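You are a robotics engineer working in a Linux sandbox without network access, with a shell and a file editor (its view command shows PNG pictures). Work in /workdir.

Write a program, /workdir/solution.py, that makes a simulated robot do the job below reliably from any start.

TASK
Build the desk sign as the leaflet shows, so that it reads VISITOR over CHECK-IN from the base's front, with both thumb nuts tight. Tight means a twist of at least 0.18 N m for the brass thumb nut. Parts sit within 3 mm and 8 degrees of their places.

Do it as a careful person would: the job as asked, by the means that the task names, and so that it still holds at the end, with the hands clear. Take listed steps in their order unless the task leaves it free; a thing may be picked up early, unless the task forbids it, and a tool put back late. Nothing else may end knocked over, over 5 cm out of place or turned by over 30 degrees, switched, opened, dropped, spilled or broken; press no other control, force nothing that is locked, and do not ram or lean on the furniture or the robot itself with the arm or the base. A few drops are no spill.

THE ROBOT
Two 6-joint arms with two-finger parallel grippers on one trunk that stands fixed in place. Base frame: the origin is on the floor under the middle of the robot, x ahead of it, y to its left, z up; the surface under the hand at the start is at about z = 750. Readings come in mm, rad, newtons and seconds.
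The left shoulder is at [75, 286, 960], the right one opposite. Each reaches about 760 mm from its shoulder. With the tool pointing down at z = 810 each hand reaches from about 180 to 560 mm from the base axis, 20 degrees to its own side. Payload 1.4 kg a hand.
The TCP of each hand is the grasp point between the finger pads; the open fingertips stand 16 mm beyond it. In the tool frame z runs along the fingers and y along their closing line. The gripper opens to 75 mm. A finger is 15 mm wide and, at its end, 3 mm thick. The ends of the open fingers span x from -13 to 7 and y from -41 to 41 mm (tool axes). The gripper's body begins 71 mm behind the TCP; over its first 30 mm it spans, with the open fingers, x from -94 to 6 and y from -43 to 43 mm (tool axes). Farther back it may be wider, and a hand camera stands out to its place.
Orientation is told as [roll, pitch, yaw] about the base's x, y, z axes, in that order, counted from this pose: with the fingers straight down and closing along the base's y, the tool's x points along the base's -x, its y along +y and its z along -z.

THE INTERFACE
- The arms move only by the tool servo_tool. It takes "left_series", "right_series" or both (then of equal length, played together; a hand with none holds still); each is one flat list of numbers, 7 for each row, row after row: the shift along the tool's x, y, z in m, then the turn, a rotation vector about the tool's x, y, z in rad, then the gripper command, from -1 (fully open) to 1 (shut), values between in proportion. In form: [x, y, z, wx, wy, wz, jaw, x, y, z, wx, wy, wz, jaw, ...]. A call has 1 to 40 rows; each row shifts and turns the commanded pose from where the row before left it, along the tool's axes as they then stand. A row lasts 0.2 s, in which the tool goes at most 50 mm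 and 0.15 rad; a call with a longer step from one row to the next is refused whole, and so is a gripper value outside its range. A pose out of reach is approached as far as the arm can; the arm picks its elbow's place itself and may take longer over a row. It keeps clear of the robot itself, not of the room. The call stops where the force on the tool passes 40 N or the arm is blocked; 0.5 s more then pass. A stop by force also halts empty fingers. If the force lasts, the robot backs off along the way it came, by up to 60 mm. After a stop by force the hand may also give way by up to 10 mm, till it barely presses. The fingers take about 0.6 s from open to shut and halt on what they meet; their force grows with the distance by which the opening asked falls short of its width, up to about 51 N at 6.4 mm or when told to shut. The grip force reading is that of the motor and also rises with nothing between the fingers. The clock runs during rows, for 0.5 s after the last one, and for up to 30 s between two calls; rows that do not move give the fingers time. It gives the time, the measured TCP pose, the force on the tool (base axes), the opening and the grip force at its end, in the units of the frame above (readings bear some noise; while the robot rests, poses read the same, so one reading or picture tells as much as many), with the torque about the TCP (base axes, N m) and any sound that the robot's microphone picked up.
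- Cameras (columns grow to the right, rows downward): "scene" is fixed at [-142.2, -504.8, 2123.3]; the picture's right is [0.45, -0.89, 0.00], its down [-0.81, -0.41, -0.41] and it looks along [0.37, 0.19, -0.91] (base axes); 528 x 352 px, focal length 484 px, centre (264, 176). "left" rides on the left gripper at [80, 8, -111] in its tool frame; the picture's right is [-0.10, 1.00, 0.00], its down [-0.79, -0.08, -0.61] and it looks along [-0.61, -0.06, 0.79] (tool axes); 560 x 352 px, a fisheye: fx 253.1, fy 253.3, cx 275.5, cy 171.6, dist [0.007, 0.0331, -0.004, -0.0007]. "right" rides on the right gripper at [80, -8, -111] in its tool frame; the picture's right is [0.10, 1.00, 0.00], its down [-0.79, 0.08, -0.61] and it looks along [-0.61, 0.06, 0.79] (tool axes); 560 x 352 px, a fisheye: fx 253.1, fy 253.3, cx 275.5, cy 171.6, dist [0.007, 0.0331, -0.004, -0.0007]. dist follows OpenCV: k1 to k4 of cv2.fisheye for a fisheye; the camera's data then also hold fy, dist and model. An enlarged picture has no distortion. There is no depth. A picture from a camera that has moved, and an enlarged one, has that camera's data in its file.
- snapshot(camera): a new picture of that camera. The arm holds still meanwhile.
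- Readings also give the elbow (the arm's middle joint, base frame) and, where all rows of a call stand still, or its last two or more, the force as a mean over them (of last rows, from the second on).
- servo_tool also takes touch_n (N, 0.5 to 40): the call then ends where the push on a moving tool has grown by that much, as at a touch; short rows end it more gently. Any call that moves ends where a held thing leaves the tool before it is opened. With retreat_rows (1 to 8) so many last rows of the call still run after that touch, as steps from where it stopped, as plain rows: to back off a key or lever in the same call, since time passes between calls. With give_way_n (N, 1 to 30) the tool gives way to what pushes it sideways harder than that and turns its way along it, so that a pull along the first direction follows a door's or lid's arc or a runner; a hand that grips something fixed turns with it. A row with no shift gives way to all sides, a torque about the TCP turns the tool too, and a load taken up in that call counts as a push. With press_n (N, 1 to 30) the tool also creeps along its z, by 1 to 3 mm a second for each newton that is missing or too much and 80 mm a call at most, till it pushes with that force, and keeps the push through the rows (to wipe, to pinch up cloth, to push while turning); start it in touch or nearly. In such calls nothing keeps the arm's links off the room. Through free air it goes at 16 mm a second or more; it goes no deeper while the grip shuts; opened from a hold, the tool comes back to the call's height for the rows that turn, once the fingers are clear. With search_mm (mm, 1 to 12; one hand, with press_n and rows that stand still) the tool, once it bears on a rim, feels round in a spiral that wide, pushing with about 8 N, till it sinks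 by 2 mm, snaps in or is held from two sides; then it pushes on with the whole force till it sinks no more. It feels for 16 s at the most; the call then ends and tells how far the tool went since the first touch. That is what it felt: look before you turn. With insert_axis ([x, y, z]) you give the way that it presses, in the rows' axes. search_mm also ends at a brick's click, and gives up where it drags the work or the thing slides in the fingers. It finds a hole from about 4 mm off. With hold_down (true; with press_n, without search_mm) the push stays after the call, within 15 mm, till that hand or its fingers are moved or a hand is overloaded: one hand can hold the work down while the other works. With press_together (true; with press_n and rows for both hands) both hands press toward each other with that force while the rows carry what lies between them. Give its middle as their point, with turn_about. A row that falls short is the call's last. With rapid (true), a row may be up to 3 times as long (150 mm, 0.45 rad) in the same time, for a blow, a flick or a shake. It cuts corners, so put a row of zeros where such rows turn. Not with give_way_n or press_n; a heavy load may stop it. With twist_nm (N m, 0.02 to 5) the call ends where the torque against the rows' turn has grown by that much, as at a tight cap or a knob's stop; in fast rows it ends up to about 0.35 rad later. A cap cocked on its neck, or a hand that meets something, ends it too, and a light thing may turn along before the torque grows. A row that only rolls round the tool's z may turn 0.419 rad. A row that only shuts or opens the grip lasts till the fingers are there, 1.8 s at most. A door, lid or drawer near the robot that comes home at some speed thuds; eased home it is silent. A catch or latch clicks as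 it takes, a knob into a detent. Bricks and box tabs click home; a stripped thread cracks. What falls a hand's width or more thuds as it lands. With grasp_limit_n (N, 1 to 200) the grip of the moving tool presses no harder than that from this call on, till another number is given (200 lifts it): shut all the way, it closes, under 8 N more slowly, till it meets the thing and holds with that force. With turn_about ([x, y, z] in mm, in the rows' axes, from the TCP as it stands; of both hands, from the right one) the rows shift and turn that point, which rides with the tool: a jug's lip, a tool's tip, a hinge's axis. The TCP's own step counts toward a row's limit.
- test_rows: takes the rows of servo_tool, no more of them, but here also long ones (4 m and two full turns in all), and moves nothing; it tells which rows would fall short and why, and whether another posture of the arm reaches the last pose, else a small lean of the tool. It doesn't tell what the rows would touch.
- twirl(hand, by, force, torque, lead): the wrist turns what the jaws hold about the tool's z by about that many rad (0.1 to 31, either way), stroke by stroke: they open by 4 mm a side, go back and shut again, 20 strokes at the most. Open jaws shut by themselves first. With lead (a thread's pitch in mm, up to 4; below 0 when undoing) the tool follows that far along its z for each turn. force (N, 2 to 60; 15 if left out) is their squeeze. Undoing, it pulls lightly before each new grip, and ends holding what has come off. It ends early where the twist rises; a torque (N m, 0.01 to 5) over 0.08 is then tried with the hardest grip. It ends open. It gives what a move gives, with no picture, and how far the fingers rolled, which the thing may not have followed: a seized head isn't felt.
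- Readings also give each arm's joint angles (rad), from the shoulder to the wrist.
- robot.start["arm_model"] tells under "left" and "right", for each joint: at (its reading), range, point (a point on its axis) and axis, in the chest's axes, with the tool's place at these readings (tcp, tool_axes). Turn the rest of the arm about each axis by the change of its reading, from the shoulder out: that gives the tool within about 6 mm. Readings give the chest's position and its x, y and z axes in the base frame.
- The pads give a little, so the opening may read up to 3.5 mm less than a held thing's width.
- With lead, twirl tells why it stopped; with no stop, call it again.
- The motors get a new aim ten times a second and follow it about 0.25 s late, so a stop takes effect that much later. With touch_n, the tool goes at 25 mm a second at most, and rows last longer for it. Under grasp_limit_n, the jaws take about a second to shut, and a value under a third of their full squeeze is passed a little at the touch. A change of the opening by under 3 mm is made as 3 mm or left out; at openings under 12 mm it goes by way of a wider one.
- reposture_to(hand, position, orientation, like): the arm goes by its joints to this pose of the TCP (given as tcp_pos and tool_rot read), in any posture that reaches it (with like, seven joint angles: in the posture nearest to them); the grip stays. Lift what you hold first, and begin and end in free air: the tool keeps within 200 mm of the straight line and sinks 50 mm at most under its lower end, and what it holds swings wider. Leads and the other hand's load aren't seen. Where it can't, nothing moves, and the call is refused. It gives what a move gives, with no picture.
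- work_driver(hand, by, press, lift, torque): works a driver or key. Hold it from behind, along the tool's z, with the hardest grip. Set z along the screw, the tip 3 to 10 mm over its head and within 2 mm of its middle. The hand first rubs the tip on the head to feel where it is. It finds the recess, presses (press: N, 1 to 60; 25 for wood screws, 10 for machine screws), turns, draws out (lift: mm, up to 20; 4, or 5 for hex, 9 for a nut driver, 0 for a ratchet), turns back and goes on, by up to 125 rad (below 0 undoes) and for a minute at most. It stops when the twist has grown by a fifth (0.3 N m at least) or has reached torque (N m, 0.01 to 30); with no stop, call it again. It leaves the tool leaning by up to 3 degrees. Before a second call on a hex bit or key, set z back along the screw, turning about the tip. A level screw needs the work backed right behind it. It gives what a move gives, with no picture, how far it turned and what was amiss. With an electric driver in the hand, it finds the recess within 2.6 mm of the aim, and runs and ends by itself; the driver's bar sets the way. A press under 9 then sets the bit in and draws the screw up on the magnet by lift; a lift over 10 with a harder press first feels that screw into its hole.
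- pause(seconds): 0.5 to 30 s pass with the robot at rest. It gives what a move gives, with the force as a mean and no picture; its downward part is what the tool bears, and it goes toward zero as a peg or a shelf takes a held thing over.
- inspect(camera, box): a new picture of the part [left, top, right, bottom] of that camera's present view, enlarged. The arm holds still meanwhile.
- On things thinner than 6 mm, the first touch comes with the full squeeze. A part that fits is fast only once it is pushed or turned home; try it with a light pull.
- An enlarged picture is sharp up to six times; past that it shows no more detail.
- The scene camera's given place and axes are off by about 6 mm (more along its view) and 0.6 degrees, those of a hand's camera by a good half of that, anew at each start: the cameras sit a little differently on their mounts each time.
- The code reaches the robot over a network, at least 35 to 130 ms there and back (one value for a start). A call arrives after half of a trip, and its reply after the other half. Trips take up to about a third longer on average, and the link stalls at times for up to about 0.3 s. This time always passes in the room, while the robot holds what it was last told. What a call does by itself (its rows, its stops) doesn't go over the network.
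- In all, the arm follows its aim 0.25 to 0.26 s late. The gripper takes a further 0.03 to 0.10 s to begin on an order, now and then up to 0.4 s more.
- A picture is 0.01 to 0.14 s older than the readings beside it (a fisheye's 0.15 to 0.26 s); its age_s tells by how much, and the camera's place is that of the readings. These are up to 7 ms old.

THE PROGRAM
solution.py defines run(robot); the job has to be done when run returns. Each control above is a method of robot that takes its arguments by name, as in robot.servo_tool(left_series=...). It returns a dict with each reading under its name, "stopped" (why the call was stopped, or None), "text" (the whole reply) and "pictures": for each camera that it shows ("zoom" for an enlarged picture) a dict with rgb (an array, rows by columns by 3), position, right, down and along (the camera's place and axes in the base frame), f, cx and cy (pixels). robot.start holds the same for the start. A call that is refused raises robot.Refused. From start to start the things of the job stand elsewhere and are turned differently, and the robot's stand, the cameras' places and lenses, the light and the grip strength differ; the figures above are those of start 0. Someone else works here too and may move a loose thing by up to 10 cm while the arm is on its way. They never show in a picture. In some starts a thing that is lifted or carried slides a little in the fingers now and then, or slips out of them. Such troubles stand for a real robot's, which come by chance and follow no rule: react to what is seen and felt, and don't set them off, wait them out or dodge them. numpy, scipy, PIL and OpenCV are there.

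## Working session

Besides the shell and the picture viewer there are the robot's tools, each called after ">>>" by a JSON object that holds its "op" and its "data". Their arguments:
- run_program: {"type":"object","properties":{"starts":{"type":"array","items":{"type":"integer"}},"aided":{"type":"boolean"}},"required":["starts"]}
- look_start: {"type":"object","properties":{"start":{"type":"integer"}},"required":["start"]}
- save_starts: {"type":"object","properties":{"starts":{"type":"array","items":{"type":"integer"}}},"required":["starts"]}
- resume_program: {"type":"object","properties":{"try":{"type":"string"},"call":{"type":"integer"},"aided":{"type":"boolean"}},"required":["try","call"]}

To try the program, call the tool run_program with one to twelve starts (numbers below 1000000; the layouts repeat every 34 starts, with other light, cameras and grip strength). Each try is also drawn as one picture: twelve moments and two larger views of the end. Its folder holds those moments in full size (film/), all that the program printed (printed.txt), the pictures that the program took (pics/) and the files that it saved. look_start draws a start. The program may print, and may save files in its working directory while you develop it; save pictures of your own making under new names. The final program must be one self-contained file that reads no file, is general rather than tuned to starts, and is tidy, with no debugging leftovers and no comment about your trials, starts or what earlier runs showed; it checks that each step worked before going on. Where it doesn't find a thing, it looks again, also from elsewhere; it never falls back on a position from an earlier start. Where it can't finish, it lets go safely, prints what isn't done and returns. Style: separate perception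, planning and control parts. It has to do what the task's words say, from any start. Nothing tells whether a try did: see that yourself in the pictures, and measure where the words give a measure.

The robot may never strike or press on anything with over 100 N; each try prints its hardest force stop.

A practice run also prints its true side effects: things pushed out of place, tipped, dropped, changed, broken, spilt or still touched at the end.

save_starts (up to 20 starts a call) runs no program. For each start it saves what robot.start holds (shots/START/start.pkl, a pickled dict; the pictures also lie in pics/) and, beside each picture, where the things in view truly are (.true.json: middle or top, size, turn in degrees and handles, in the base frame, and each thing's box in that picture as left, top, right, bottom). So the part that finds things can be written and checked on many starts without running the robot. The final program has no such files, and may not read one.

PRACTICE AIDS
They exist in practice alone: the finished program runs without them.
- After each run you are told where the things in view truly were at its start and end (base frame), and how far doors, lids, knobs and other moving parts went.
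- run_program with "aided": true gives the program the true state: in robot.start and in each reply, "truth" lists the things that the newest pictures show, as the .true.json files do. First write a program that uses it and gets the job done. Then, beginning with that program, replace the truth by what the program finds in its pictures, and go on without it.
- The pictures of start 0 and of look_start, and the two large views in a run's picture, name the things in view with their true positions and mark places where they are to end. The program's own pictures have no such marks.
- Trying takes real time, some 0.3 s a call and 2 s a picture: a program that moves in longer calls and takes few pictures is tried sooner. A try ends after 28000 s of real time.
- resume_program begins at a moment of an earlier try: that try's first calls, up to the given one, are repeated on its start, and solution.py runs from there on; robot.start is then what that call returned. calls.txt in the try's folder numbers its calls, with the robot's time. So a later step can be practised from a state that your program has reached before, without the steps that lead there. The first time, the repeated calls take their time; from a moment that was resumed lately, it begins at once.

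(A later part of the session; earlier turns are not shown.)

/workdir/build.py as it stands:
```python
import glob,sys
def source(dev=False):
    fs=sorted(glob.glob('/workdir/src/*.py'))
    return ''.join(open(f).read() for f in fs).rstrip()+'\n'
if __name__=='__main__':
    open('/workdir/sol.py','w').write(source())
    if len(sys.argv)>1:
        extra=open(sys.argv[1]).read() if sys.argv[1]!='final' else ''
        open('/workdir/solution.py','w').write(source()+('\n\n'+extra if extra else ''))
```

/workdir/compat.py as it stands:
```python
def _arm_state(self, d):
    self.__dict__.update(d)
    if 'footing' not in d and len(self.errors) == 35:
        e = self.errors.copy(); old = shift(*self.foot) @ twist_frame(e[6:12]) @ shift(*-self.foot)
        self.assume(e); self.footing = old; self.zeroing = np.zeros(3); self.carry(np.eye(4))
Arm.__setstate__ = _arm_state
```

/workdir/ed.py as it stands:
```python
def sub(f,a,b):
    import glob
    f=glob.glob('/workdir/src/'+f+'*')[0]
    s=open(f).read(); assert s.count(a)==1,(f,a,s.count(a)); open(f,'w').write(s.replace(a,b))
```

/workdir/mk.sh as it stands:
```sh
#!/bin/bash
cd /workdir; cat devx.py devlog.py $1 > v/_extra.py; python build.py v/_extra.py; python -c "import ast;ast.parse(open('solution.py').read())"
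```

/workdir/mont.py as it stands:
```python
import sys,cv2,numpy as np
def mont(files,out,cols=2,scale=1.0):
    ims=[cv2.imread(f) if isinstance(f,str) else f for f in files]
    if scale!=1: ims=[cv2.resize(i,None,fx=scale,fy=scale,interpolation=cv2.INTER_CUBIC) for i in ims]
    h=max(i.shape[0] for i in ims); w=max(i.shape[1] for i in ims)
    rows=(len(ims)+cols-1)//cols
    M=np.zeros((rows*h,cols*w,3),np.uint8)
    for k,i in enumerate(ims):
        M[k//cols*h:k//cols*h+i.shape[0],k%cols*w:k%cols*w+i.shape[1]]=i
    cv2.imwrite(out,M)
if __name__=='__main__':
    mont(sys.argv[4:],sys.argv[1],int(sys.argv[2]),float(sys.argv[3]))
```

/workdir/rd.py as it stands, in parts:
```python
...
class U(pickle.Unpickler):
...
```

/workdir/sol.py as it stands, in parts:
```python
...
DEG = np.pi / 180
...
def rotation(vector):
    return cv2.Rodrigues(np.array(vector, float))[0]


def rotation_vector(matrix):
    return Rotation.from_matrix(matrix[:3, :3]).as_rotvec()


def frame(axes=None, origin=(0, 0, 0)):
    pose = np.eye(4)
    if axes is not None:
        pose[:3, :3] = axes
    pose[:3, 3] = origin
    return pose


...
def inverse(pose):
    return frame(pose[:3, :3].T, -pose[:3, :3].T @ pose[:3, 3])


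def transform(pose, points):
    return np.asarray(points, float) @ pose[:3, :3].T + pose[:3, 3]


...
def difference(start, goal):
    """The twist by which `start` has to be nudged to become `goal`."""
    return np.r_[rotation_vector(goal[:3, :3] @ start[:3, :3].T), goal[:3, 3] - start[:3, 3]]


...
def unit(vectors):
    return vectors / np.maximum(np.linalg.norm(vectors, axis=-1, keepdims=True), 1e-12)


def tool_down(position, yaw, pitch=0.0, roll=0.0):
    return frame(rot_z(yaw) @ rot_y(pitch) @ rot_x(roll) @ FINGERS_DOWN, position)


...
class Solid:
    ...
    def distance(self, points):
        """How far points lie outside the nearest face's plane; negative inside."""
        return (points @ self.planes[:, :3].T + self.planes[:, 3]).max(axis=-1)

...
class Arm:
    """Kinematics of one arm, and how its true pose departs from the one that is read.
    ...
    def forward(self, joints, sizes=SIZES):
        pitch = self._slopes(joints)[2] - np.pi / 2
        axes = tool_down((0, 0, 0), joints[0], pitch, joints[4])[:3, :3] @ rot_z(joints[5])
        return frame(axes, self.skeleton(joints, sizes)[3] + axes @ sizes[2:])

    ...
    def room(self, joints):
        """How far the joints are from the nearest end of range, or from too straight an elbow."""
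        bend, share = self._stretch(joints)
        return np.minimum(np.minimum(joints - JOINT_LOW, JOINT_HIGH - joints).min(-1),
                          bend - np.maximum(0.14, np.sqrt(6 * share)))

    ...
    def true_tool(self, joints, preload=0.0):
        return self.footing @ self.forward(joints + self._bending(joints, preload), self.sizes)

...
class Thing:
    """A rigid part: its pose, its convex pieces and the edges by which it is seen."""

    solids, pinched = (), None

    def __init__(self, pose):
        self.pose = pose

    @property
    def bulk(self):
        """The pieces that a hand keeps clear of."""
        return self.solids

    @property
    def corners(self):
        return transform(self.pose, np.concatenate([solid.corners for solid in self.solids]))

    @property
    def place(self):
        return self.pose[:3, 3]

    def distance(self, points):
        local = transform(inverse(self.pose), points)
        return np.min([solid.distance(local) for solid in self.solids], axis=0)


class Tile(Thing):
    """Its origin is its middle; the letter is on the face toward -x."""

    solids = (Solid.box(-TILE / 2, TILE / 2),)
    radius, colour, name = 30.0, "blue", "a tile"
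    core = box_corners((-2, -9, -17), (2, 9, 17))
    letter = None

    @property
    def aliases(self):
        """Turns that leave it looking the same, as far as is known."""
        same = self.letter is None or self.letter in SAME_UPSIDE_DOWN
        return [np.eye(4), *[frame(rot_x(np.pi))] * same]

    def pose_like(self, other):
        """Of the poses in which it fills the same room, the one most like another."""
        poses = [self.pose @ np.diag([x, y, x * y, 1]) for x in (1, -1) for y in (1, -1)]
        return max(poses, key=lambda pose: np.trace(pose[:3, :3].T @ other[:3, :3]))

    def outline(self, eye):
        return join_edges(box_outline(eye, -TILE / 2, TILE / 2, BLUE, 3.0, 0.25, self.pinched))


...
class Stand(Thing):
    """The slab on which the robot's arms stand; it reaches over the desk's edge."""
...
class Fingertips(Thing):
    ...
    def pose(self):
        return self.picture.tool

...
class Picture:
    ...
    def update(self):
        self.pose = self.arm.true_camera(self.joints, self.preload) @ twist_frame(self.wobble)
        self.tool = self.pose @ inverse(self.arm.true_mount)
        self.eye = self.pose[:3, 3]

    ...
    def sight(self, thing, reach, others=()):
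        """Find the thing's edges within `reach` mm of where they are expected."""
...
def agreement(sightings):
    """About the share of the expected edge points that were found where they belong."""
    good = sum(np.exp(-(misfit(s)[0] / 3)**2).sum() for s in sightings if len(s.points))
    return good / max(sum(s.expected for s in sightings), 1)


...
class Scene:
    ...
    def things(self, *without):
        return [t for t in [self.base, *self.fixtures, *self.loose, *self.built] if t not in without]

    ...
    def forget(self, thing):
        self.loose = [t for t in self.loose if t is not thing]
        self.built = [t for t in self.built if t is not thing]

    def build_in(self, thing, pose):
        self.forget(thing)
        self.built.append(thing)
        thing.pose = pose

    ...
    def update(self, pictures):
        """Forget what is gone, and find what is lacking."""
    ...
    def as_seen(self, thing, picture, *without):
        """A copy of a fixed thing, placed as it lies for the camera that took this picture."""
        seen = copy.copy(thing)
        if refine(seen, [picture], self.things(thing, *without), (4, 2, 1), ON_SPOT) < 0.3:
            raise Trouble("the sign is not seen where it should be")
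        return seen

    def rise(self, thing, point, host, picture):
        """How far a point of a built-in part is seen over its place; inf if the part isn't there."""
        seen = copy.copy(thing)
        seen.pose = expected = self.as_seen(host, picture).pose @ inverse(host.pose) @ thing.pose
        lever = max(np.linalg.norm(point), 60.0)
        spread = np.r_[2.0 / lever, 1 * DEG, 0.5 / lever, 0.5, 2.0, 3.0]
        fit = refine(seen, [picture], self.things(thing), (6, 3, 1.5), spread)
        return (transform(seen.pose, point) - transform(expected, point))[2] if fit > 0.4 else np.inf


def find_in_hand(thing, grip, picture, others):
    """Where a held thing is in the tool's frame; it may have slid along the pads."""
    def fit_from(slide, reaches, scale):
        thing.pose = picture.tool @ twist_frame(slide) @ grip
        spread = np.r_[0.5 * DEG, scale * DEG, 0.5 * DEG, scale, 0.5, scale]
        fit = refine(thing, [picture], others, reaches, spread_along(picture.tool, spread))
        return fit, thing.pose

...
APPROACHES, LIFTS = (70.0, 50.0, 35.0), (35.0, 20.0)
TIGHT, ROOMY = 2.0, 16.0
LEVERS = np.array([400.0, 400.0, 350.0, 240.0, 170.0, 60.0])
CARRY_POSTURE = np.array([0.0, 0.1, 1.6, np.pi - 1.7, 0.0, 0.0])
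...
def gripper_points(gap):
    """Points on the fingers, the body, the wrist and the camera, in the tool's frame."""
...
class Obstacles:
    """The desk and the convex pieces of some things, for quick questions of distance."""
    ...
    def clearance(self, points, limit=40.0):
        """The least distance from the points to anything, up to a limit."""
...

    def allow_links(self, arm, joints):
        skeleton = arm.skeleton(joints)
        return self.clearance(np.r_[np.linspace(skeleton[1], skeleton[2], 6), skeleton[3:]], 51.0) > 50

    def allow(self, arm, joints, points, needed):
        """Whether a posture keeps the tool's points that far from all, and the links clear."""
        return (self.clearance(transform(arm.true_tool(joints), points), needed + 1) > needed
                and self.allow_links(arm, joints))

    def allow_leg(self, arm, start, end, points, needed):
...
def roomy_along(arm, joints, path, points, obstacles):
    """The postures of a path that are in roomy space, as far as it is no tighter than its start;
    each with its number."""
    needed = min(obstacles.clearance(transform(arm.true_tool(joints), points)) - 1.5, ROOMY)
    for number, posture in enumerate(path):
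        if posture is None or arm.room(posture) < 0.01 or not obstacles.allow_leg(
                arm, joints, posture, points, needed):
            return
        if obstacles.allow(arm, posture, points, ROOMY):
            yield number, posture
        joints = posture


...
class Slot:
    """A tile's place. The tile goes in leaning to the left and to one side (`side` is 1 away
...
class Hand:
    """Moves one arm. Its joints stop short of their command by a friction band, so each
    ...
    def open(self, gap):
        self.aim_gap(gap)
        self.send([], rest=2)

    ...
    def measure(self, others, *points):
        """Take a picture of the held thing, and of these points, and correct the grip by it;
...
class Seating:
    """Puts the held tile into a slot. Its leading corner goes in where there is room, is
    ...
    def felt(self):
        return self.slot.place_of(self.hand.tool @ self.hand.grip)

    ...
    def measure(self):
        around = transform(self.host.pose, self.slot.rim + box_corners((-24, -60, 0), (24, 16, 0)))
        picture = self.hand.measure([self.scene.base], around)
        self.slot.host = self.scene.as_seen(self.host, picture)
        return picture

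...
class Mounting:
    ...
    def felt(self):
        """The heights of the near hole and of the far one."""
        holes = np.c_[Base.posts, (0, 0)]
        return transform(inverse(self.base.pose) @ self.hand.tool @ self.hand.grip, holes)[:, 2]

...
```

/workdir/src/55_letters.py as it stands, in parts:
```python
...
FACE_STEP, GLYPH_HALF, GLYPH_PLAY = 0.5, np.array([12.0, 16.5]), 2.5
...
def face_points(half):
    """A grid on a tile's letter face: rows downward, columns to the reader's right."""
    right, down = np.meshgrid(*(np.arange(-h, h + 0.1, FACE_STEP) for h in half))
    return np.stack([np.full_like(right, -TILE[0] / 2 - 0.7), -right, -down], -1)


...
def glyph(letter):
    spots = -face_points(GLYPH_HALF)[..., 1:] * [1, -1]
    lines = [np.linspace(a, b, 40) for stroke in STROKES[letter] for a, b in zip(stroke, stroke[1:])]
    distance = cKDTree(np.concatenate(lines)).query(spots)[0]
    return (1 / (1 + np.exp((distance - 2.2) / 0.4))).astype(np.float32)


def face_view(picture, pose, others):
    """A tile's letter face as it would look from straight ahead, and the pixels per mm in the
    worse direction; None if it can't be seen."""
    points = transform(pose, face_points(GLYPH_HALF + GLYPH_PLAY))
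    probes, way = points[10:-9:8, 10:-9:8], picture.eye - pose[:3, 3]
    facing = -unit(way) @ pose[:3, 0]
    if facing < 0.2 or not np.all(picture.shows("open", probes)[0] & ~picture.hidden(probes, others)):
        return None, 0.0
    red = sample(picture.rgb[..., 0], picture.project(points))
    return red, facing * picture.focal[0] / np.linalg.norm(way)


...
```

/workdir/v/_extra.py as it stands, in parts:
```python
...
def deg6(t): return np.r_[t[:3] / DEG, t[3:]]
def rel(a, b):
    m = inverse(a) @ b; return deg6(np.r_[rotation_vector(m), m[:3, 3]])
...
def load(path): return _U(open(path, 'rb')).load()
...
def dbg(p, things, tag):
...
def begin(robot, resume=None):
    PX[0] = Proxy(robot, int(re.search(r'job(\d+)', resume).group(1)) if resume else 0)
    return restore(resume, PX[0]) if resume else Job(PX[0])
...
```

```bash
cd /workdir; cat e9.py; for r in 026_start32 027_start32 029_start32; do echo == $r; cat runs/$r/printed.txt | head -30; cat runs/$r/log.txt | head; done; sed -n 88,103p runs/025_start32/calls.txt | cut -c1-260; ls runs/025_start32/*.pkl | head -20 | tr '\n' ' '
```

```text
def run(robot):
    job = begin(robot, '/workdir/runs/025_start32/job0130.pkl'); h = job.hands['right']; sc = job.scene
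    h.reading = robot.start; print(brief(h))
    t = h.held; t.pose = h.tool @ h.grip
    p = h.zoom(t.corners, 130); dbg(p, [], 'a'); 
    p = h.look(); PX[0].calls += 1; dbg(p, [sc.base, t], 'b')
    l = job.hands['left']; l.reading = robot.start
    job.active = l
    tg = Target(t, transform(sc.base.pose,(0,110,30))[None], unit(np.array([-.5,.5,.5])), (0.7,1.0), [], 0.)
    score, posture, shown = job.lookouts[l].choose([tg], sc, l.joints)
    x = l.arm.true_tool(posture); print(x)
    post = l.posture_for(tool_down((300,-20,860), -100*DEG, 0))
    post = l.posture_for(tool_down((330,-10,880), -75*DEG, 0))
    job.travel(l, post)
    p = l.look(); dbg(p, [], 'c')
    p = l.zoom(transform(sc.base.pose, box_corners((-20,95,10),(20,160,80)))); dbg(p, [], 'd')
== 026_start32
t: 661.8
left_tcp_pos: [203.7, 527.1, 984.6]
left_tool_rot: [-0.016, -0.014, 0.972]
left_wrist_force: [0.0, 0.3, -0.2]
left_mean force: [-0.24, -0.07, -0.17]
left_moment: [-0.01, 0.02, 0.04]
left_finger_gap: 75.0
left_grasp_force: 0.1
left_joint angles: [-1.011, 0.143, 0.0, 1.653, 1.335, 1.553, -0.038]
left_elbow: [90.9, 349.0, 1221.0]
right_tcp_pos: [542.6, -571.1, 851.3]
right_tool_rot: [-0.103, -0.372, 0.435]
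right_wrist_force: [-10.7, 7.4, -1.5]
right_mean force: [-10.27, 6.29, -1.58]
right_moment: [-0.05, -0.03, -0.06]
right_finger_gap: 29.7
right_grasp_force: 0.1
right_joint angles: [-0.522, 1.091, 0.0, 0.679, 1.066, 1.332, -0.901]
right_elbow: [279.9, -427.0, 1082.1]
right joints allow a turn about the tool's z of: [0.349, -1.047]
chest position: [0.1, 0.1, 960.1]
chest axes: [[1.0, 0.0, 0.0], [0.0, 1.0, 0.0], [0.0, 0.0, 1.0]]
t: 663.3
left_tcp_pos: [203.7, 527.1, 984.6]
left_tool_rot: [-0.016, -0.014, 0.972]
left_wrist_force: [-0.2, -0.6, -0.1]
left_mean force: [-0.36, -0.05, -0.1]
left_moment: [0.0, 0.03, 0.02]
left_finger_gap: 75.0
left_grasp_force: 0.1
== 027_start32
[-0.22  0.21  0.47  6.42  1.24 -0.04 -0.01 -0.27 -0.03 16.9  -3.74 -5.71  0.4  -0.05  0.18 -0.95  0.71 -4.43  0.31 -0.28  0.08  0.14  0.79 -0.78 -0.1  -0.09 -0.03 -0.08 -0.1  -0.07 -0.27 -0.57 -0.65
  0.35 -1.87]
0.81 [-0.52  1.09  0.67  1.07  0.24 -0.9 ] [-11.1  -1.4  -2. ] [ 0.26 -0.09 -0.27] [-10.5, 5.9, -1.2] [-0.    0.01 -0.01  0.01  0.01 -0.01]
0.83 [-0.52  1.07  0.76  1.03  0.24 -0.9 ] [-8.1 -2.7 -2.1] [ 0.22 -0.11 -0.37] [9.4, -5.0, -0.4] [-0.   -0.01  0.01 -0.01  0.01 -0.01]
0.82 [-0.52  0.99  0.89  0.96  0.23 -0.9 ] [-5.  -1.8 -1.5] [ 0.13 -0.08 -0.32] [8.7, -5.2, 0.8] [-0.   -0.01  0.01 -0.01 -0.01  0.01]
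0.84 [-0.52  0.9   1.04  0.89  0.24 -0.9 ] [-2.6 -1.4 -1.2] [ 0.16  0.02 -0.26] [9.6, -5.4, 0.7] [-0.   -0.01  0.01 -0.01  0.01  0.01]
0.79 [-0.53  0.75  1.29  0.78  0.24 -0.9 ] [-0.6 -1.6 -1. ] [ 0.17 -0.01 -0.22] [7.5, -5.2, 0.1] [-0.   -0.01  0.01 -0.01  0.01 -0.01]
0.82 [-0.53  0.6   1.55  0.68  0.24 -0.91] [ 0.5 -1.2 -0.5] [ 0.01  0.1  -0.17] [6.1, -4.0, -0.2] [-0.   -0.01  0.01 -0.01 -0.01 -0.01]
0.81 [-0.52  0.74  1.3   0.79  0.23 -0.9 ] [-0.  -0.8  0.4] [ 0.16  0.06 -0.12] [-8.4, 5.5, -0.6] [ 0.    0.02 -0.02  0.01 -0.01 -0.01]
0.82 [-0.52  0.91  1.01  0.92  0.24 -0.91] [-2.5 -0.2 -0.2] [ 0.25 -0.12 -0.12] [-9.8, 5.2, -0.7] [ 0.    0.02 -0.02  0.01  0.01 -0.01]
0.82 [-0.52  0.98  0.9   0.96  0.24 -0.9 ] [-4.1 -1.1 -0.1] [ 0.26 -0.06 -0.25] [-10.0, 7.3, -1.2] [ 0.    0.02 -0.02  0.01  0.01  0.01]
0.81 [-0.52  1.06  0.73  1.04  0.23 -0.9 ] [-8.7 -0.9 -1. ] [ 0.21 -0.1  -0.23] [-7.2, 3.7, -0.7] [ 0.    0.02 -0.02  0.01 -0.01  0.01]
0.82 [-0.52  1.08  0.7   1.06  0.23 -0.9 ] [-9.7 -0.9 -1.7] [ 0.2  -0.13 -0.23] [-10.8, 6.2, -0.3] [ 0.    0.02 -0.02  0.01 -0.01 -0.01]
== 029_start32
t=212.0 stop=None F=[-3.6 -0.4  9.9] M=[-0.02  0.06  0.05] gap=11.8 gf=59.4 lag=[  20.94 -259.98   65.07   31.14  -80.08   29.9 ]
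[[ -1.    -0.01  -0.02 412.87]
 [ -0.01   1.     0.01   8.35]
 [  0.02   0.01  -1.   857.28]
 [  0.     0.     0.     1.  ]]
88 192.8 s servo_tool
89 195.2 s servo_tool
90 199.3 s servo_tool
91 199.4 s inspect
92 202.1 s servo_tool
93 203.8 s servo_tool
94 205.6 s servo_tool
95 205.7 s inspect
96 208.4 s servo_tool
97 212.0 s servo_tool
98 212.9 s servo_tool
99 214.9 s servo_tool
100 217.3 s servo_tool
101 217.4 s inspect
102 219.9 s servo_tool
103 221.9 s servo_tool
runs/025_start32/job0046.pkl runs/025_start32/job0130.pkl runs/025_start32/job0141.pkl runs/025_start32/job0189.pkl runs/025_start32/job0200.pkl runs/025_start32/job0222.pkl runs/025_start32/job0259.pkl runs/025_start32/job0297.pkl runs/025_start32/job0328.pkl runs/025_start32/job0336.pkl runs/025_start32/job0339.pkl runs/025_start32/job0342.pkl runs/025_start32/job0345.pkl runs/025_start32/job0348.pkl runs/025_start32/k0070_confirm.pkl runs/025_start32/k0076_hand.pkl runs/025_start32/k0084_confirm.pkl runs/025_start32/k0091_hand.pkl runs/025_start32/k0095_hand.pkl runs/025_start32/k0101_hand.pkl cat: runs/026_start32/log.txt: No such file or directory
cat: runs/027_start32/log.txt: No such file or directory
cat: runs/029_start32/log.txt: No such file or directory
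```

```bash
cd /workdir; cat > e9.py <<'E'
def run(robot):
    job = begin(robot, '/workdir/runs/025_start32/job0130.pkl'); h = job.hands['right']; sc = job.scene
    h.reading = robot.start; h.command = h.joints
    th, grip, pic, oth = load('/workdir/runs/025_start32/k0095_hand.pkl')
    h.grip = grip
    s = Seating(h, Slot(sc.base, 0, -1), sc)
    print('joints95', pic.joints, 'now', h.joints, h.arm.errors / Arm.UNITS)
    print('felt', s.felt(), 'grip', grip)
    t = h.held; t.pose = h.tool @ h.grip; g0 = h.grip
    p = s.measure(); dbg(p, [t, s.slot.host], 'm')
    print('felt', s.felt(), deg6(difference(g0, h.grip)), deg6(difference(sc.base.pose, s.slot.host.pose)))
    print(rel(Slot(s.slot.host, 0).seat, t.pose))
E
./mk.sh e9.py
```

```text
(no output)
```

>>> {"op": "resume_program", "data": {"try": "025_start32", "call": 97}}

```text
start 32: the program ran to its end; ended at 212 s after 1 calls; force stops 0; side effects: sg a3 is still touched; picture: runs/030_start32/film.png
truly, at the start (base frame, mm): slotted rail middle [566.0, -300.0, 771.0], turned -90.0 degrees; top rail middle [504.0, -300.0, 769.0], turned -90.0 degrees; letter c tile middle [291.0, 10.0, 774.0], turned -152.0 degrees; letter h tile middle [449.0, -600.0, 779.0], turned -90.0 degrees; letter e tile middle [635.0, -52.0, 774.0], turned 35.0 degrees; letter c tile middle [272.0, -377.0, 774.0], turned 142.0 degrees; letter k tile middle [577.0, -544.0, 774.0], turned 23.0 degrees; dash tile middle [313.0, -314.0, 774.0], turned 39.0 degrees; letter i tile middle [449.0, 0.0, 779.0], turned -90.0 degrees; letter n tile middle [323.0, -593.0, 774.0], turned -108.0 degrees; letter v tile middle [339.0, -98.0, 774.0], turned 117.0 degrees; letter i tile middle [524.0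, -652.0, 779.0], turned -90.0 degrees; letter s tile middle [525.0, 52.0, 779.0], turned -90.0 degrees; letter i tile middle [248.0, -661.0, 774.0], turned 35.0 degrees; letter t tile middle [407.0, 110.0, 774.0], turned 89.0 degrees; letter o tile middle [690.0, -668.0, 774.0], turned -82.0 degrees
truly, at the end (base frame, mm): slotted rail middle [566.0, -300.0, 771.0], turned -90.0 degrees; top rail middle [504.0, -300.0, 769.0], turned -90.0 degrees; letter c tile middle [291.0, 10.0, 774.0], turned -152.0 degrees; letter h tile middle [449.0, -600.0, 779.0], turned -90.0 degrees; letter e tile middle [635.0, -52.0, 774.0], turned 35.0 degrees; letter c tile middle [408.0, -180.0, 795.0], turned -92.0 degrees; letter k tile middle [577.0, -544.0, 774.0], turned 23.0 degrees; dash tile middle [313.0, -314.0, 774.0], turned 39.0 degrees; letter i tile middle [449.0, 0.0, 779.0], turned -90.0 degrees; letter n tile middle [323.0, -593.0, 774.0], turned -108.0 degrees; letter v tile middle [339.0, -98.0, 774.0], turned 117.0 degrees; letter i tile middle [524.0, -652.0, 779.0], turned -90.0 degrees; letter s tile middle [525.0, 52.0, 779.0], turned -90.0 degrees; letter i tile middle [248.0, -661.0, 774.0], turned 35.0 degrees; letter t tile middle [407.0, 110.0, 774.0], turned 89.0 degrees; letter o tile middle [690.0, -668.0, 774.0], turned -82.0 degrees
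joints95 [ 0.15  0.23  2.32  0.16  0.57 -1.38] now [ 0.13  0.35  2.16  0.37  0.65 -1.4 ] [ -0.22   0.21   0.47   6.42   1.24  -0.04  -0.01  -0.27  -0.03 -12.14  -1.23   1.54   0.4   -0.05   0.18  -0.95   0.71  -4.43   0.31  -0.28   0.08   0.14   0.79  -0.78  -0.1   -0.09  -0.03  -0.08
  -0.1   -0.07  -0.27  -0.57  -0.65   0.35  -1.87]
felt [-5.02 -1.53 -5.14] grip [[-0.   -0.76 -0.65 -2.49]
 [-1.    0.01 -0.   -0.51]
 [ 0.01  0.65 -0.76 25.07]
 [ 0.    0.    0.    1.  ]]
felt [-0.45 -4.27  7.92] [  0.06 -12.48   0.    -2.01   0.25  -4.4 ] [-0.    0.    0.06 -4.85  1.05 -4.72]
[10.69 -1.55 -0.25 -1.53 -0.97 11.04]
```

```bash
cd /workdir; python - <<'E'
import cv2,glob,numpy as np
from mont import mont
fs=glob.glob('runs/030_start32/d*.jpg')+sorted(glob.glob('runs/029_start32/d*.jpg'))
print(fs)
ims=[cv2.resize(cv2.imread(f),None,fx=1,fy=1) for f in fs]
ims=[cv2.resize(i,(int(i.shape[1]*450/i.shape[0]),450)) for i in ims if i.shape[0]==i.shape[1]]
mont(ims,'v/a.png',3)
E
ls runs/030_start32 runs/029_start32; cat runs/030_start32/calls.txt | tail -5
```

```text
['runs/030_start32/d0131_hand.jpg', 'runs/030_start32/d0131_m.jpg', 'runs/029_start32/d0131_a.jpg', 'runs/029_start32/d0133_b.jpg', 'runs/029_start32/d0135_c.jpg', 'runs/029_start32/d0136_d.jpg']
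runs/029_start32:
calls.txt
d0131_a.jpg
d0133_b.jpg
d0135_c.jpg
d0136_d.jpg
film
film.png
pics
printed.txt
solution.py

runs/030_start32:
calls.txt
d0131_hand.jpg
d0131_m.jpg
film
film.png
k0131_hand.pkl
log.txt
pics
printed.txt
solution.py
94 205.6 s servo_tool
95 205.7 s inspect
96 208.4 s servo_tool
97 212.0 s servo_tool
98 212.0 s inspect
```

View /workdir/v/a.png

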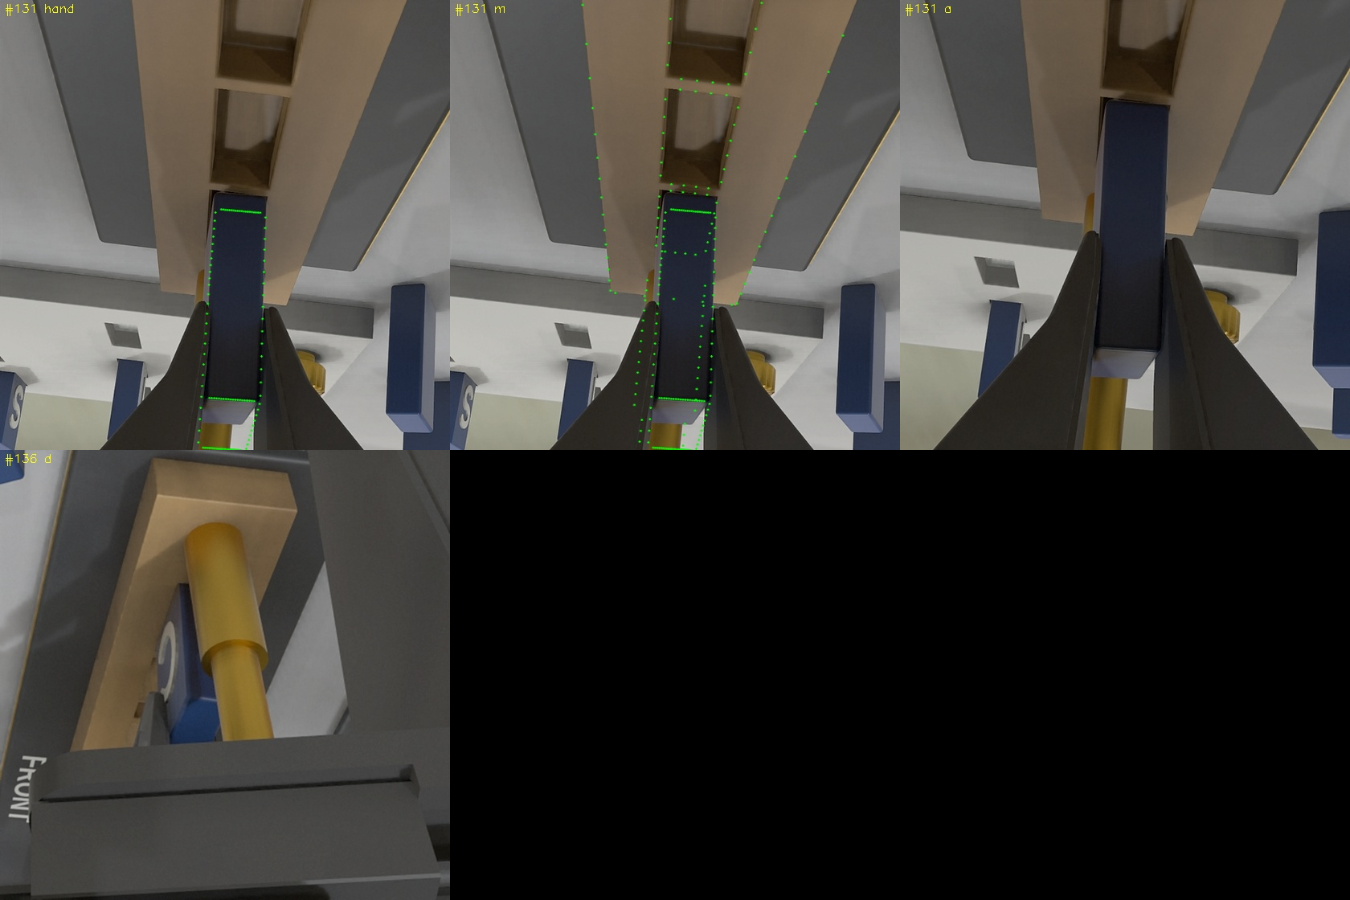

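```bash
cd /workdir; cat > q21.py <<'E'
from rd import *
def squared(grip):
    k=np.abs(grip[1,:3]).argmax(); n=grip[:3,k]*np.sign(grip[1,k]); ax=np.cross(n,[0,1,0])
    return frame(rotation(unit(ax)*np.arcsin(min(1,np.linalg.norm(ax))))@grip[:3,:3],grip[:3,3]*[1,0,1])
for run in sorted(glob.glob('runs/02[3-5]_*')):
    out=[]
    for f in sorted(glob.glob(run+'/k*_hand.pkl')):
        try: th,grip,p,others=U(open(f,'rb')).load()
        except Exception: continue
        p.update(); g0=squared(grip)
        try: g=find_in_hand(th,g0,p,others)
        except Trouble: continue
        fit=agreement([p.sight(th,1,others)])
        d=difference(g0,g); out.append([p.arm.side=='left',th.pinched or 0,d[0]/DEG,d[2]/DEG,d[4],fit])
    if not out: continue
    o=np.array(out)
    for side in (0,1):
      for pin in (0,1):
        m=(o[:,0]==side)&(o[:,1]==pin)&(o[:,5]>.6)
        if m.any(): print(run[5:],'LR'[1-side],pin,m.sum(),'mean',o[m,2:].mean(0).round(2),'sd',o[m,2:].std(0).round(2))
E
python q21.py
cat > e9.py <<'E'
def run(robot):
    begin(robot); h = Hand(robot, 'right'); ob = Obstacles([Stand(np.eye(4))]); global DESK
    DESK = 0
    first = True
    for gap in (30, 66):
      h.open(gap)
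      for (y, z, yaw, pitch) in [(-100, 790, 0, 0), (-100, 790, 90, 0), (-100, 800, 130, 0), (-100, 790, 0, 20), (-100, 790, 90, -45), (-100, 815, 90, -63), (-520, 790, -90, -30), (-500, 790, -45, 0), (-500,790,-140,0), (-300, 790, 90, 0), (-300, 790, 0, 0), (-300, 790, 45, 15), (-100, 790, 130, 30)]:
        poses = [h.arm.forward(h.command)] + [tool_down((x, y, z), yaw * DEG, pitch * DEG) for x in np.arange(290, 170, -3.0)[:39]]
        steps = [inverse(a) @ b for a, b in zip(poses, poses[1:])]
        rows = np.array([[*(s[:3, 3] / 1000), *rotation_vector(s), h.jaw] for s in steps])
        r = robot.test_rows(right_series=rows.ravel().tolist())
        if first: print(r.keys()); first = False
        print(gap, y, z, yaw, pitch, r['text'][:330].replace('\n', '|'))
        print('   ', np.array([ob.clearance(transform(p, gripper_points(gap)), 99) for p in poses[1::3]]).round().astype(int))
E
./mk.sh e9.py
```

```text
025_start29 R 0 15 mean [ 0.44 -0.46 -0.04  0.85] sd [0.46 0.58 0.51 0.1 ]
025_start29 L 0 3 mean [ 0.43  0.16 -0.16  0.92] sd [0.84 0.47 0.52 0.04]
025_start3 R 0 50 mean [ 0.85 -0.61 -0.    0.87] sd [0.84 0.63 0.49 0.06]
025_start3 R 1 2 mean [-0.11 -0.47 -0.12  0.95] sd [0.12 0.04 0.02 0.03]
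025_start3 L 0 1 mean [-0.05  0.34  0.52  0.97] sd [0. 0. 0. 0.]
025_start3 L 1 1 mean [ 0.3  -0.03 -0.04  0.93] sd [0. 0. 0. 0.]
025_start31 R 0 29 mean [ 0.87 -0.19 -0.3   0.85] sd [0.74 0.51 0.42 0.07]
025_start31 R 1 1 mean [-0.33  0.29  0.15  0.86] sd [0. 0. 0. 0.]
025_start31 L 0 1 mean [-0.02  0.44  0.48  0.87] sd [0. 0. 0. 0.]
025_start31 L 1 2 mean [-0.07  0.18  0.02  0.86] sd [0.13 0.01 0.03 0.1 ]
025_start32 R 0 31 mean [ 0.29 -1.18 -0.14  0.87] sd [0.36 0.51 0.34 0.07]
```

>>> {"op": "run_program", "data": {"starts": [0]}}

```text
start 0: the program ran to its end; ended at 4 s after 28 calls; force stops 0; side effects: none; picture: runs/031_start0/film.png
truly, at the start (base frame, mm): slotted rail middle [465.0, -249.0, 771.0], turned -92.0 degrees; top rail middle [403.0, -247.0, 769.0], turned -92.0 degrees; letter c tile middle [186.0, -86.0, 774.0], turned 82.0 degrees; letter h tile middle [357.0, -541.0, 779.0], turned -90.0 degrees; letter e tile middle [517.0, 153.0, 774.0], turned -179.0 degrees; letter c tile middle [271.0, -726.0, 774.0], turned -159.0 degrees; letter k tile middle [562.0, -603.0, 774.0], turned -175.0 degrees; dash tile middle [344.0, 164.0, 774.0], turned 169.0 degrees; letter i tile middle [350.0, 50.0, 779.0], turned -90.0 degrees; letter n tile middle [153.0, -597.0, 774.0], turned 66.0 degrees; letter v tile middle [287.0, 190.0, 774.0], turned -121.0 degrees; letter i tile middle [432.0, -593.0, 779.0], turned -90.0 degrees; letter s tile middle [425.0, 102.0, 779.0], turned -90.0 degrees; letter i tile middle [313.0, -691.0, 774.0], turned 169.0 degrees; letter t tile middle [218.0, 56.0, 774.0], turned -65.0 degrees; letter o tile middle [506.0, -478.0, 774.0], turned -56.0 degrees
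truly, at the end (base frame, mm): slotted rail middle [465.0, -249.0, 771.0], turned -92.0 degrees; top rail middle [403.0, -247.0, 769.0], turned -92.0 degrees; letter c tile middle [186.0, -86.0, 774.0], turned 82.0 degrees; letter h tile middle [357.0, -541.0, 779.0], turned -90.0 degrees; letter e tile middle [517.0, 153.0, 774.0], turned -179.0 degrees; letter c tile middle [271.0, -726.0, 774.0], turned -159.0 degrees; letter k tile middle [562.0, -603.0, 774.0], turned -175.0 degrees; dash tile middle [344.0, 164.0, 774.0], turned 169.0 degrees; letter i tile middle [350.0, 50.0, 779.0], turned -90.0 degrees; letter n tile middle [153.0, -597.0, 774.0], turned 66.0 degrees; letter v tile middle [287.0, 190.0, 774.0], turned -121.0 degrees; letter i tile middle [432.0, -593.0, 779.0], turned -90.0 degrees; letter s tile middle [425.0, 102.0, 779.0], turned -90.0 degrees; letter i tile middle [313.0, -691.0, 774.0], turned 169.0 degrees; letter t tile middle [218.0, 56.0, 774.0], turned -65.0 degrees; letter o tile middle [506.0, -478.0, 774.0], turned -56.0 degrees
pose from here)
    [ 27  18   9   0  -2  -6  -8 -12 -16 -20 -25 -29 -29]
66 -100 790 0 20 every row is in reach
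    [70 61 59 57 55 53 51 49 46 37 28 21 14]
66 -100 790 90 -45 right hand would fall short: row 25, 26, 27, 28, 29, 30, 31, 32, 33, 34, 35, 36, 37, 38, 39 (row 25: the arm would meet the robot's body; short by 5.0 mm and 0.0 rad; no clear posture reaches the last pose from here)
    [ 74  65  56  47  38  29  20  11   2  -7 -16 -25 -30]
66 -100 815 90 -63 right hand would fall short: row 25, 26, 27, 28, 29, 30, 31, 32, 33, 34, 35, 36, 37, 38, 39 (row 25: the arm would meet the robot's body; short by 5.0 mm and 0.0 rad; no clear posture reaches the last pose from here)
    [ 74  65  56  47  38  29  20  11   2  -7 -16 -25 -29]
66 -520 790 -90 -30 right hand would fall short: row 37, 38, 39 (row 37: the arm would meet the robot's body; short by 3.0 mm and 0.0 rad; no clear posture reaches the last pose from here; it does with the tool turned by [0.0, 0.227, -0.122] rad about the base axes)
    [74 65 56 47 38 29 28 28 28 25 16  7 -2]
66 -500 790 -45 0 every row is in reach
    [42 33 33 33 33 33 33 33 33 33 33 33 33]
66 -500 790 -140 0 every row is in reach
    [55 51 48 43 39 35 31 26 22 18 18 18 18]
66 -300 790 90 0 right hand would fall short: row 25, 26, 27, 28, 29, 30, 31, 32, 33, 34, 35, 36, 37, 38, 39 (row 25: the arm would meet the robot's body; short by 5.0 mm and 0.0 rad; no clear posture reaches the last pose from here)
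    [ 74  65  56  47  38  29  20  11   2  -7 -16 -22 -28]
66 -300 790 0 0 right hand would fall short: row 31, 32, 33, 34, 35, 36, 37, 38, 39 (row 31: the arm would meet the robot's body; short by 5.0 mm and 0.0 rad; no clear posture reaches the last pose from here; it does with the tool turned by [-0.367, 0.367, 0.0] rad about the base axes)
    [ 33  33  33  33  33  26  17   8  -1 -10 -19 -28 -37]
66 -300 790 45 15 right hand would fall short: row 33, 34, 35, 36, 37, 38, 39 (row 33: the arm would meet the robot's body; short by 4.0 mm and 0.0 rad; no clear posture reaches the last pose from here)
    [ 63  56  54  51  48  46  41  32  23  14   5  -4 -13]
66 -100 790 130 30 right hand would fall short: row 1, 2, 5, 6, 7, 8, 9, 10, 11, 12, 13, 14, 15, 16, 17, 18, 19, 20, 21, 22, 23, 24, 25, 26, 27, 28, 29, 30, 31, 32, 33, 34, 35, 36, 37, 38, 39 (row 1: the arm would meet the other arm; short by 24.0 mm and 0.14 rad; no clear posture reaches the last pose from here)
    [  2  -7 -16 -25 -30 -30 -30 -30 -30 -30 -30 -30 -30]
```

```bash
cd /workdir; sed -E 's/row [0-9]+(, [0-9]+)+/rows/; s/; no clear posture.*//' runs/031_start0/printed.txt | cut -c1-150
```

```text
dict_keys(['stopped', 'text', 'every row is in reach', 'pictures'])
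30 -100 790 0 0 every row is in reach
    [33 33 33 33 33 33 33 33 33 33 33 24 15]
30 -100 790 90 0 right hand would fall short: rows (row 17: the arm would meet the other arm; short by 3.0 mm and 0.0 rad
    [ 87  78  69  60  51  42  33  24  15   6  -3 -10 -16]
30 -100 800 130 0 right hand would fall short: rows (row 15: the arm would meet the robot's body; short by 6.0 mm and 0.0 rad
    [ 37  28  19  10   1  -1  -4  -7 -10 -12 -18 -24 -27]
30 -100 790 0 20 every row is in reach
    [70 61 59 57 55 53 51 49 46 37 28 21 14]
30 -100 790 90 -45 right hand would fall short: rows (row 31: the arm would meet the robot's body; short by 5.0 mm and 0.0 rad
    [ 87  78  69  60  51  42  33  24  15   6  -3 -12 -21]
30 -100 815 90 -63 right hand would fall short: rows (row 31: the arm would meet the robot's body; short by 5.0 mm and 0.0 rad
    [ 87  78  69  60  51  42  33  24  15   6  -3 -12 -21]
30 -520 790 -90 -30 right hand would fall short: rows (row 37: the arm would meet the robot's body; short by 3.0 mm and 0.0 rad
    [87 78 69 60 51 42 33 28 28 25 16  7 -2]
30 -500 790 -45 0 every row is in reach
    [42 33 33 33 33 33 33 33 33 33 33 33 33]
30 -500 790 -140 0 every row is in reach
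    [65 60 57 55 49 44 41 38 33 28 28 28 28]
30 -300 790 90 0 right hand would fall short: rows (row 31: the arm would meet the robot's body; short by 5.0 mm and 0.0 rad
    [ 87  78  69  60  51  42  33  24  15   6  -3 -10 -16]
30 -300 790 0 0 right hand would fall short: rows (row 31: the arm would meet the robot's body; short by 5.0 mm and 0.0 rad
    [ 33  33  33  33  33  26  17   8  -1 -10 -19 -28 -37]
30 -300 790 45 15 right hand would fall short: rows (row 37: the arm would meet the robot's body; short by 3.0 mm and 0.0 rad
    [63 56 54 51 48 46 46 43 34 25 16  7 -2]
30 -100 790 130 30 right hand would fall short: rows (row 1: the arm would meet the other arm; short by 24.0 mm and 0.14 rad
    [ 12   3  -6 -15 -24 -30 -30 -30 -30 -30 -30 -30 -30]
66 -100 790 0 0 every row is in reach
    [33 33 33 33 33 33 33 33 33 33 33 24 15]
66 -100 790 90 0 right hand would fall short: rows (row 17: the arm would meet the other arm; short by 3.0 mm and 0.0 rad
    [ 74  65  56  47  38  29  20  11   2  -7 -16 -22 -28]
66 -100 800 130 0 right hand would fall short: rows (row 10: the arm would meet the robot's body; short by 5.0 mm and 0.0 rad
    [ 27  18   9   0  -2  -6  -8 -12 -16 -20 -25 -29 -29]
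66 -100 790 0 20 every row is in reach
    [70 61 59 57 55 53 51 49 46 37 28 21 14]
66 -100 790 90 -45 right hand would fall short: rows (row 25: the arm would meet the robot's body; short by 5.0 mm and 0.0 rad
    [ 74  65  56  47  38  29  20  11   2  -7 -16 -25 -30]
66 -100 815 90 -63 right hand would fall short: rows (row 25: the arm would meet the robot's body; short by 5.0 mm and 0.0 rad
    [ 74  65  56  47  38  29  20  11   2  -7 -16 -25 -29]
66 -520 790 -90 -30 right hand would fall short: rows (row 37: the arm would meet the robot's body; short by 3.0 mm and 0.0 rad
    [74 65 56 47 38 29 28 28 28 25 16  7 -2]
66 -500 790 -45 0 every row is in reach
    [42 33 33 33 33 33 33 33 33 33 33 33 33]
66 -500 790 -140 0 every row is in reach
    [55 51 48 43 39 35 31 26 22 18 18 18 18]
66 -300 790 90 0 right hand would fall short: rows (row 25: the arm would meet the robot's body; short by 5.0 mm and 0.0 rad
    [ 74  65  56  47  38  29  20  11   2  -7 -16 -22 -28]
66 -300 790 0 0 right hand would fall short: rows (row 31: the arm would meet the robot's body; short by 5.0 mm and 0.0 rad
    [ 33  33  33  33  33  26  17   8  -1 -10 -19 -28 -37]
66 -300 790 45 15 right hand would fall short: rows (row 33: the arm would meet the robot's body; short by 4.0 mm and 0.0 rad
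    [ 63  56  54  51  48  46  41  32  23  14   5  -4 -13]
66 -100 790 130 30 right hand would fall short: rows (row 1: the arm would meet the other arm; short by 24.0 mm and 0.14 rad
    [  2  -7 -16 -25 -30 -30 -30 -30 -30 -30 -30 -30 -30]
```

```bash
cd /workdir; cp -r src src_old4; cat > /tmp/p1.py <<'E'
from ed import sub
# letters
sub('55','''def face_view(picture, pose, others):
    """A tile's letter face as it would look from straight ahead, and the pixels per mm in the
    worse direction; None if it can't be seen."""
    points = transform(pose, face_points(GLYPH_HALF + GLYPH_PLAY))
    probes, way = points[10:-9:8, 10:-9:8], picture.eye - pose[:3, 3]
''','''def face_view(picture, pose, others, play=GLYPH_PLAY):
    """A tile's letter face as it would look from straight ahead, and the pixels per mm in the
    worse direction; None if it can't be seen."""
    points = transform(pose, face_points(GLYPH_HALF + play))
    probes, way = transform(pose, face_points((9.5, 14))[::8, ::8]), picture.eye - pose[:3, 3]
''')
open('src/55_letters.py','a').write('''

def letter_offset(letter, pose, picture, others, play=8.0):
    """How far below and to the right of its place a letter shows on a tile's face; None if the
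    face can't be seen, inf if the letter isn't there."""
    view, _ = face_view(picture, pose, others, play)
    if view is None:
        return None
    scores = cv2.matchTemplate(view, glyph(letter), cv2.TM_CCOEFF_NORMED)
    cell = np.array(np.unravel_index(scores.argmax(), scores.shape))
    return cell * FACE_STEP - play if scores.max() > 0.72 else np.full(2, np.inf)
''')
sub('60','''    def rise(self, thing, point, host, picture):
        """How far a point of a built-in part is seen over its place; inf if the part isn't there."""
        seen = copy.copy(thing)
        seen.pose = expected = self.as_seen(host, picture).pose @ inverse(host.pose) @ thing.pose
''','''    def expected(self, thing, host, picture):
        """The pose that a built-in part should have for the camera that took this picture."""
        return self.as_seen(host, picture).pose @ inverse(host.pose) @ thing.pose

    def sits(self, tile, host, picture):
        """Whether a built-in tile shows its letter at the right place; None if it can't be seen."""
        offset = letter_offset(tile.letter, self.expected(tile, host, picture), picture, self.things(tile))
        return None if offset is None else bool(np.all(np.abs(offset) <= (2.5, 5.0)))

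    def rise(self, thing, point, host, picture):
        """How far a point of a built-in part is seen over its place; inf if the part isn't there."""
        seen = copy.copy(thing)
        seen.pose = expected = self.expected(thing, host, picture)
''')
sub('60','''        spread = np.r_[0.5 * DEG, scale * DEG, 0.5 * DEG, scale, 0.5, scale]
''','''        turn, aside = thing.slack
        spread = np.r_[turn, scale * DEG, turn, scale, aside, scale]
''')
sub('60','''    def build_in(self, thing, pose):''','''    def loosen(self, thing):
        self.forget(thing)
        self.loose.append(thing)

    def build_in(self, thing, pose):''')
sub('30','''    solids, pinched = (), None
''','''    solids, pinched = (), None
    slack = (0.5 * DEG, 0.5)  # how far it may be off square and off the middle between the pads
''')
sub('30','''    letter = None

''','''    letter, slack = None, (0.05 * DEG, 0.15)

''')
# guard
sub('70','''TIGHT, ROOMY = 2.0, 16.0
''','''TIGHT, ROOMY, GUARD = 2.0, 16.0, 8.0
''')
sub('70','''    def allow_links(self, arm, joints):''','''    def room(self, arm, joints, points, limit=40.0, move=np.eye(4)):
        """The same for points of the tool, in a posture or after a small move from it. The robot
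        keeps a margin from its stand, and goes by the pose that it reads."""
        points = transform(move, points)
        guarded = Stand.solids[0].distance(transform(arm.forward(joints), points)).min() - GUARD
        return self.clearance(transform(arm.true_tool(joints), points), min(limit, guarded))

    def allow_links(self, arm, joints):''')
sub('70','''        return (self.clearance(transform(arm.true_tool(joints), points), needed + 1) > needed
                and self.allow_links(arm, joints))
''','''        return self.room(arm, joints, points, needed + 1) > needed and self.allow_links(arm, joints)
''')
sub('70','''    needed = min(obstacles.clearance(transform(arm.true_tool(joints), points)) - 1.5, ROOMY)
''','''    needed = min(obstacles.room(arm, joints, points) - 1.5, ROOMY)
''')
E
python /tmp/p1.py; python build.py; sed -n '/^def grasp_cost/,/^def free_spots/p' src/75_grasps.py | head -5; cat pl2.py | head -60
```

```text
def grasp_cost(arm, tool, grasp, obstacles, needed=TIGHT):
    """How awkward it is to take or leave a thing with the tool at a pose; inf if impossible."""
    joints = arm.joints_for(tool, margin=0.02 + 0.015 * needed)
    if tool[2, 2] > STEEPEST or joints is None:
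        return np.inf
"""planner-only walk through the whole job"""
from pl import *
def assign(sc,s):
    T=[t for t in truth(s) if 'tile' in t['name']]; left=[]
    for tile in sc.all_loose(Tile):
        t=min(T,key=lambda t:np.linalg.norm(tile.place-t['centre']))
        if np.linalg.norm(tile.place-t['centre'])<15:
            tile.letter='-' if 'dash' in t['name'] else t['name'].split()[1].upper()
            if t['tilt']==0:
                tile.pose=frame(rot_z(np.radians(t['yaw']+90)),t['centre'])
            elif tile.pose[2,0]>0.3: tile.pose=tile.pose@HALF_TURNS[1]
        else: left.append(tile)
    have=[t.letter for t in sc.all_loose(Tile)]; need=list(LOWER_ROW+UPPER_ROW)
    for h in have:
        if h in need: need.remove(h)
    for t,l in zip(left,need): t.letter=l
class W:
    def __init__(s,sc,arms): s.sc=sc; s.arms=list(arms.values()); s.q={a:read_posture(a,PARKED[a.side]) for a in s.arms}; s.act=arms['right']; s.cpu=0; s.worst=0; s.n=0; s.dist=0
    def go(s,arm,q,pts,held=None,tag=''):
        if arm is not s.act:
            a=s.act; s.act=arm; s._go(a,read_posture(a,PARKED[a.side]),gripper_points(40),None,'park')
        s._go(arm,q,pts,held,tag)
    def _go(s,arm,q,pts,held,tag):
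        t0=time.time()
        r=None if q is None else plan_route(arm,s.q[arm],q,pts,Obstacles(s.sc.things(held)))
        s.worst=max(s.worst,time.time()-t0)
        if r is None:
            print('      NO ROUTE',tag,arm.side,q); ob=Obstacles(s.sc.things(held))
            if q is not None:
              for e in (s.q[arm],q): print('        ',arm.true_tool(e)[:3,3],e,'clear',round(ob.clearance(transform(arm.true_tool(e),pts)),1),[round(c) for c,_ in ways_out(arm,e,pts,ob)])
        else: s.dist+=(np.abs(np.diff([s.q[arm],*r],axis=0))*LEVERS).max(1).sum()
        if q is not None: s.q[arm]=q
    def fetch(s,thing,goal,shun=()):
        t0=time.time(); plan=Transfer(s.sc,thing,s.arms,goal,shun); found=plan.first_hold(); dt=time.time()-t0; s.cpu+=dt; s.worst=max(s.worst,dt); s.n+=1
        if found is None:
            near=sorted([t for t in s.sc.loose if t is not thing and not isinstance(t,Rail) and thing.distance(t.place)<110],key=lambda t:thing.distance(t.place))
            if not near or shun: raise Trouble('no way')
            print('    blocker',near[0].name,near[0].place.round(),'of',thing.place.round()); return s.fetch(near[0],None,[thing])
        arm,g,alias,stage=found
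        thing.pose=thing.pose@alias; tool=thing.pose@g.entry; APPROACH=leeway(arm,tool,backed,APPROACHES); LIFT=leeway(arm,tool,raised,LIFTS)
        if g.entry is not g.tool: print('    skew',thing.name,thing.place.round(),rotation_vector(g.entry@inverse(g.tool))/DEG,gs(g),round(dt,1))
        if V: print('    ',thing.name,getattr(thing,'letter',''),thing.place.round(),arm.side,gs(g),'steep',round(tool[2,2],2),'->',stage and (stage.rest[:3,3].round(),stage.rest[2,:3].round()),round(dt,1))
        s.go(arm,arm.joints_for(backed(tool,APPROACH),margin=0),gripper_points(g.gap),None,'pick')
        s.q[arm]=arm.joints_for(raised(tool,LIFT),margin=0); s.pts=np.r_[gripper_points(round(g.width)),load_points(thing,inverse(g.tool))]
        if stage is None: return arm,g
        T=stage.release@g.tool; APPROACH=leeway(arm,T,backed,APPROACHES); LIFT=leeway(arm,T,raised,LIFTS)
        s.go(arm,arm.joints_for(raised(stage.release@g.tool,LIFT),margin=0),s.pts,thing,'stage')
        s.q[arm]=arm.joints_for(backed(stage.release@g.tool,APPROACH),margin=0); thing.pose=stage.rest
V=os.environ.get('V'); APPROACH=35
for s in map(int,sys.argv[1:]):
    sc,arms=scene_of(s); assign(sc,s); R=arms['right']; w=W(sc,arms); print(s,sc.base.place,len(sc.all_loose(Tile)),len(sc.all_loose(Nut)),flush=True)
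    host=sc.base
    for slotted in (True,False):
        for i,l in enumerate(host.row):
          try:
            slots=[Slot(host,i,side) for side in (-1,1)]; ob=Obstacles([t for t in sc.things() if t not in sc.all_loose(Tile)])
            costs=functools.lru_cache(None)(lambda g:[x.cost(R,g,ob) for x in slots])
            goal=lambda a,g:min(costs(g)) if a is R else np.inf
            tile=min([t for t in sc.all_loose(Tile) if t.letter==l],key=lambda t:np.linalg.norm(t.place-sc.base.place))
            for k in range(5):
```

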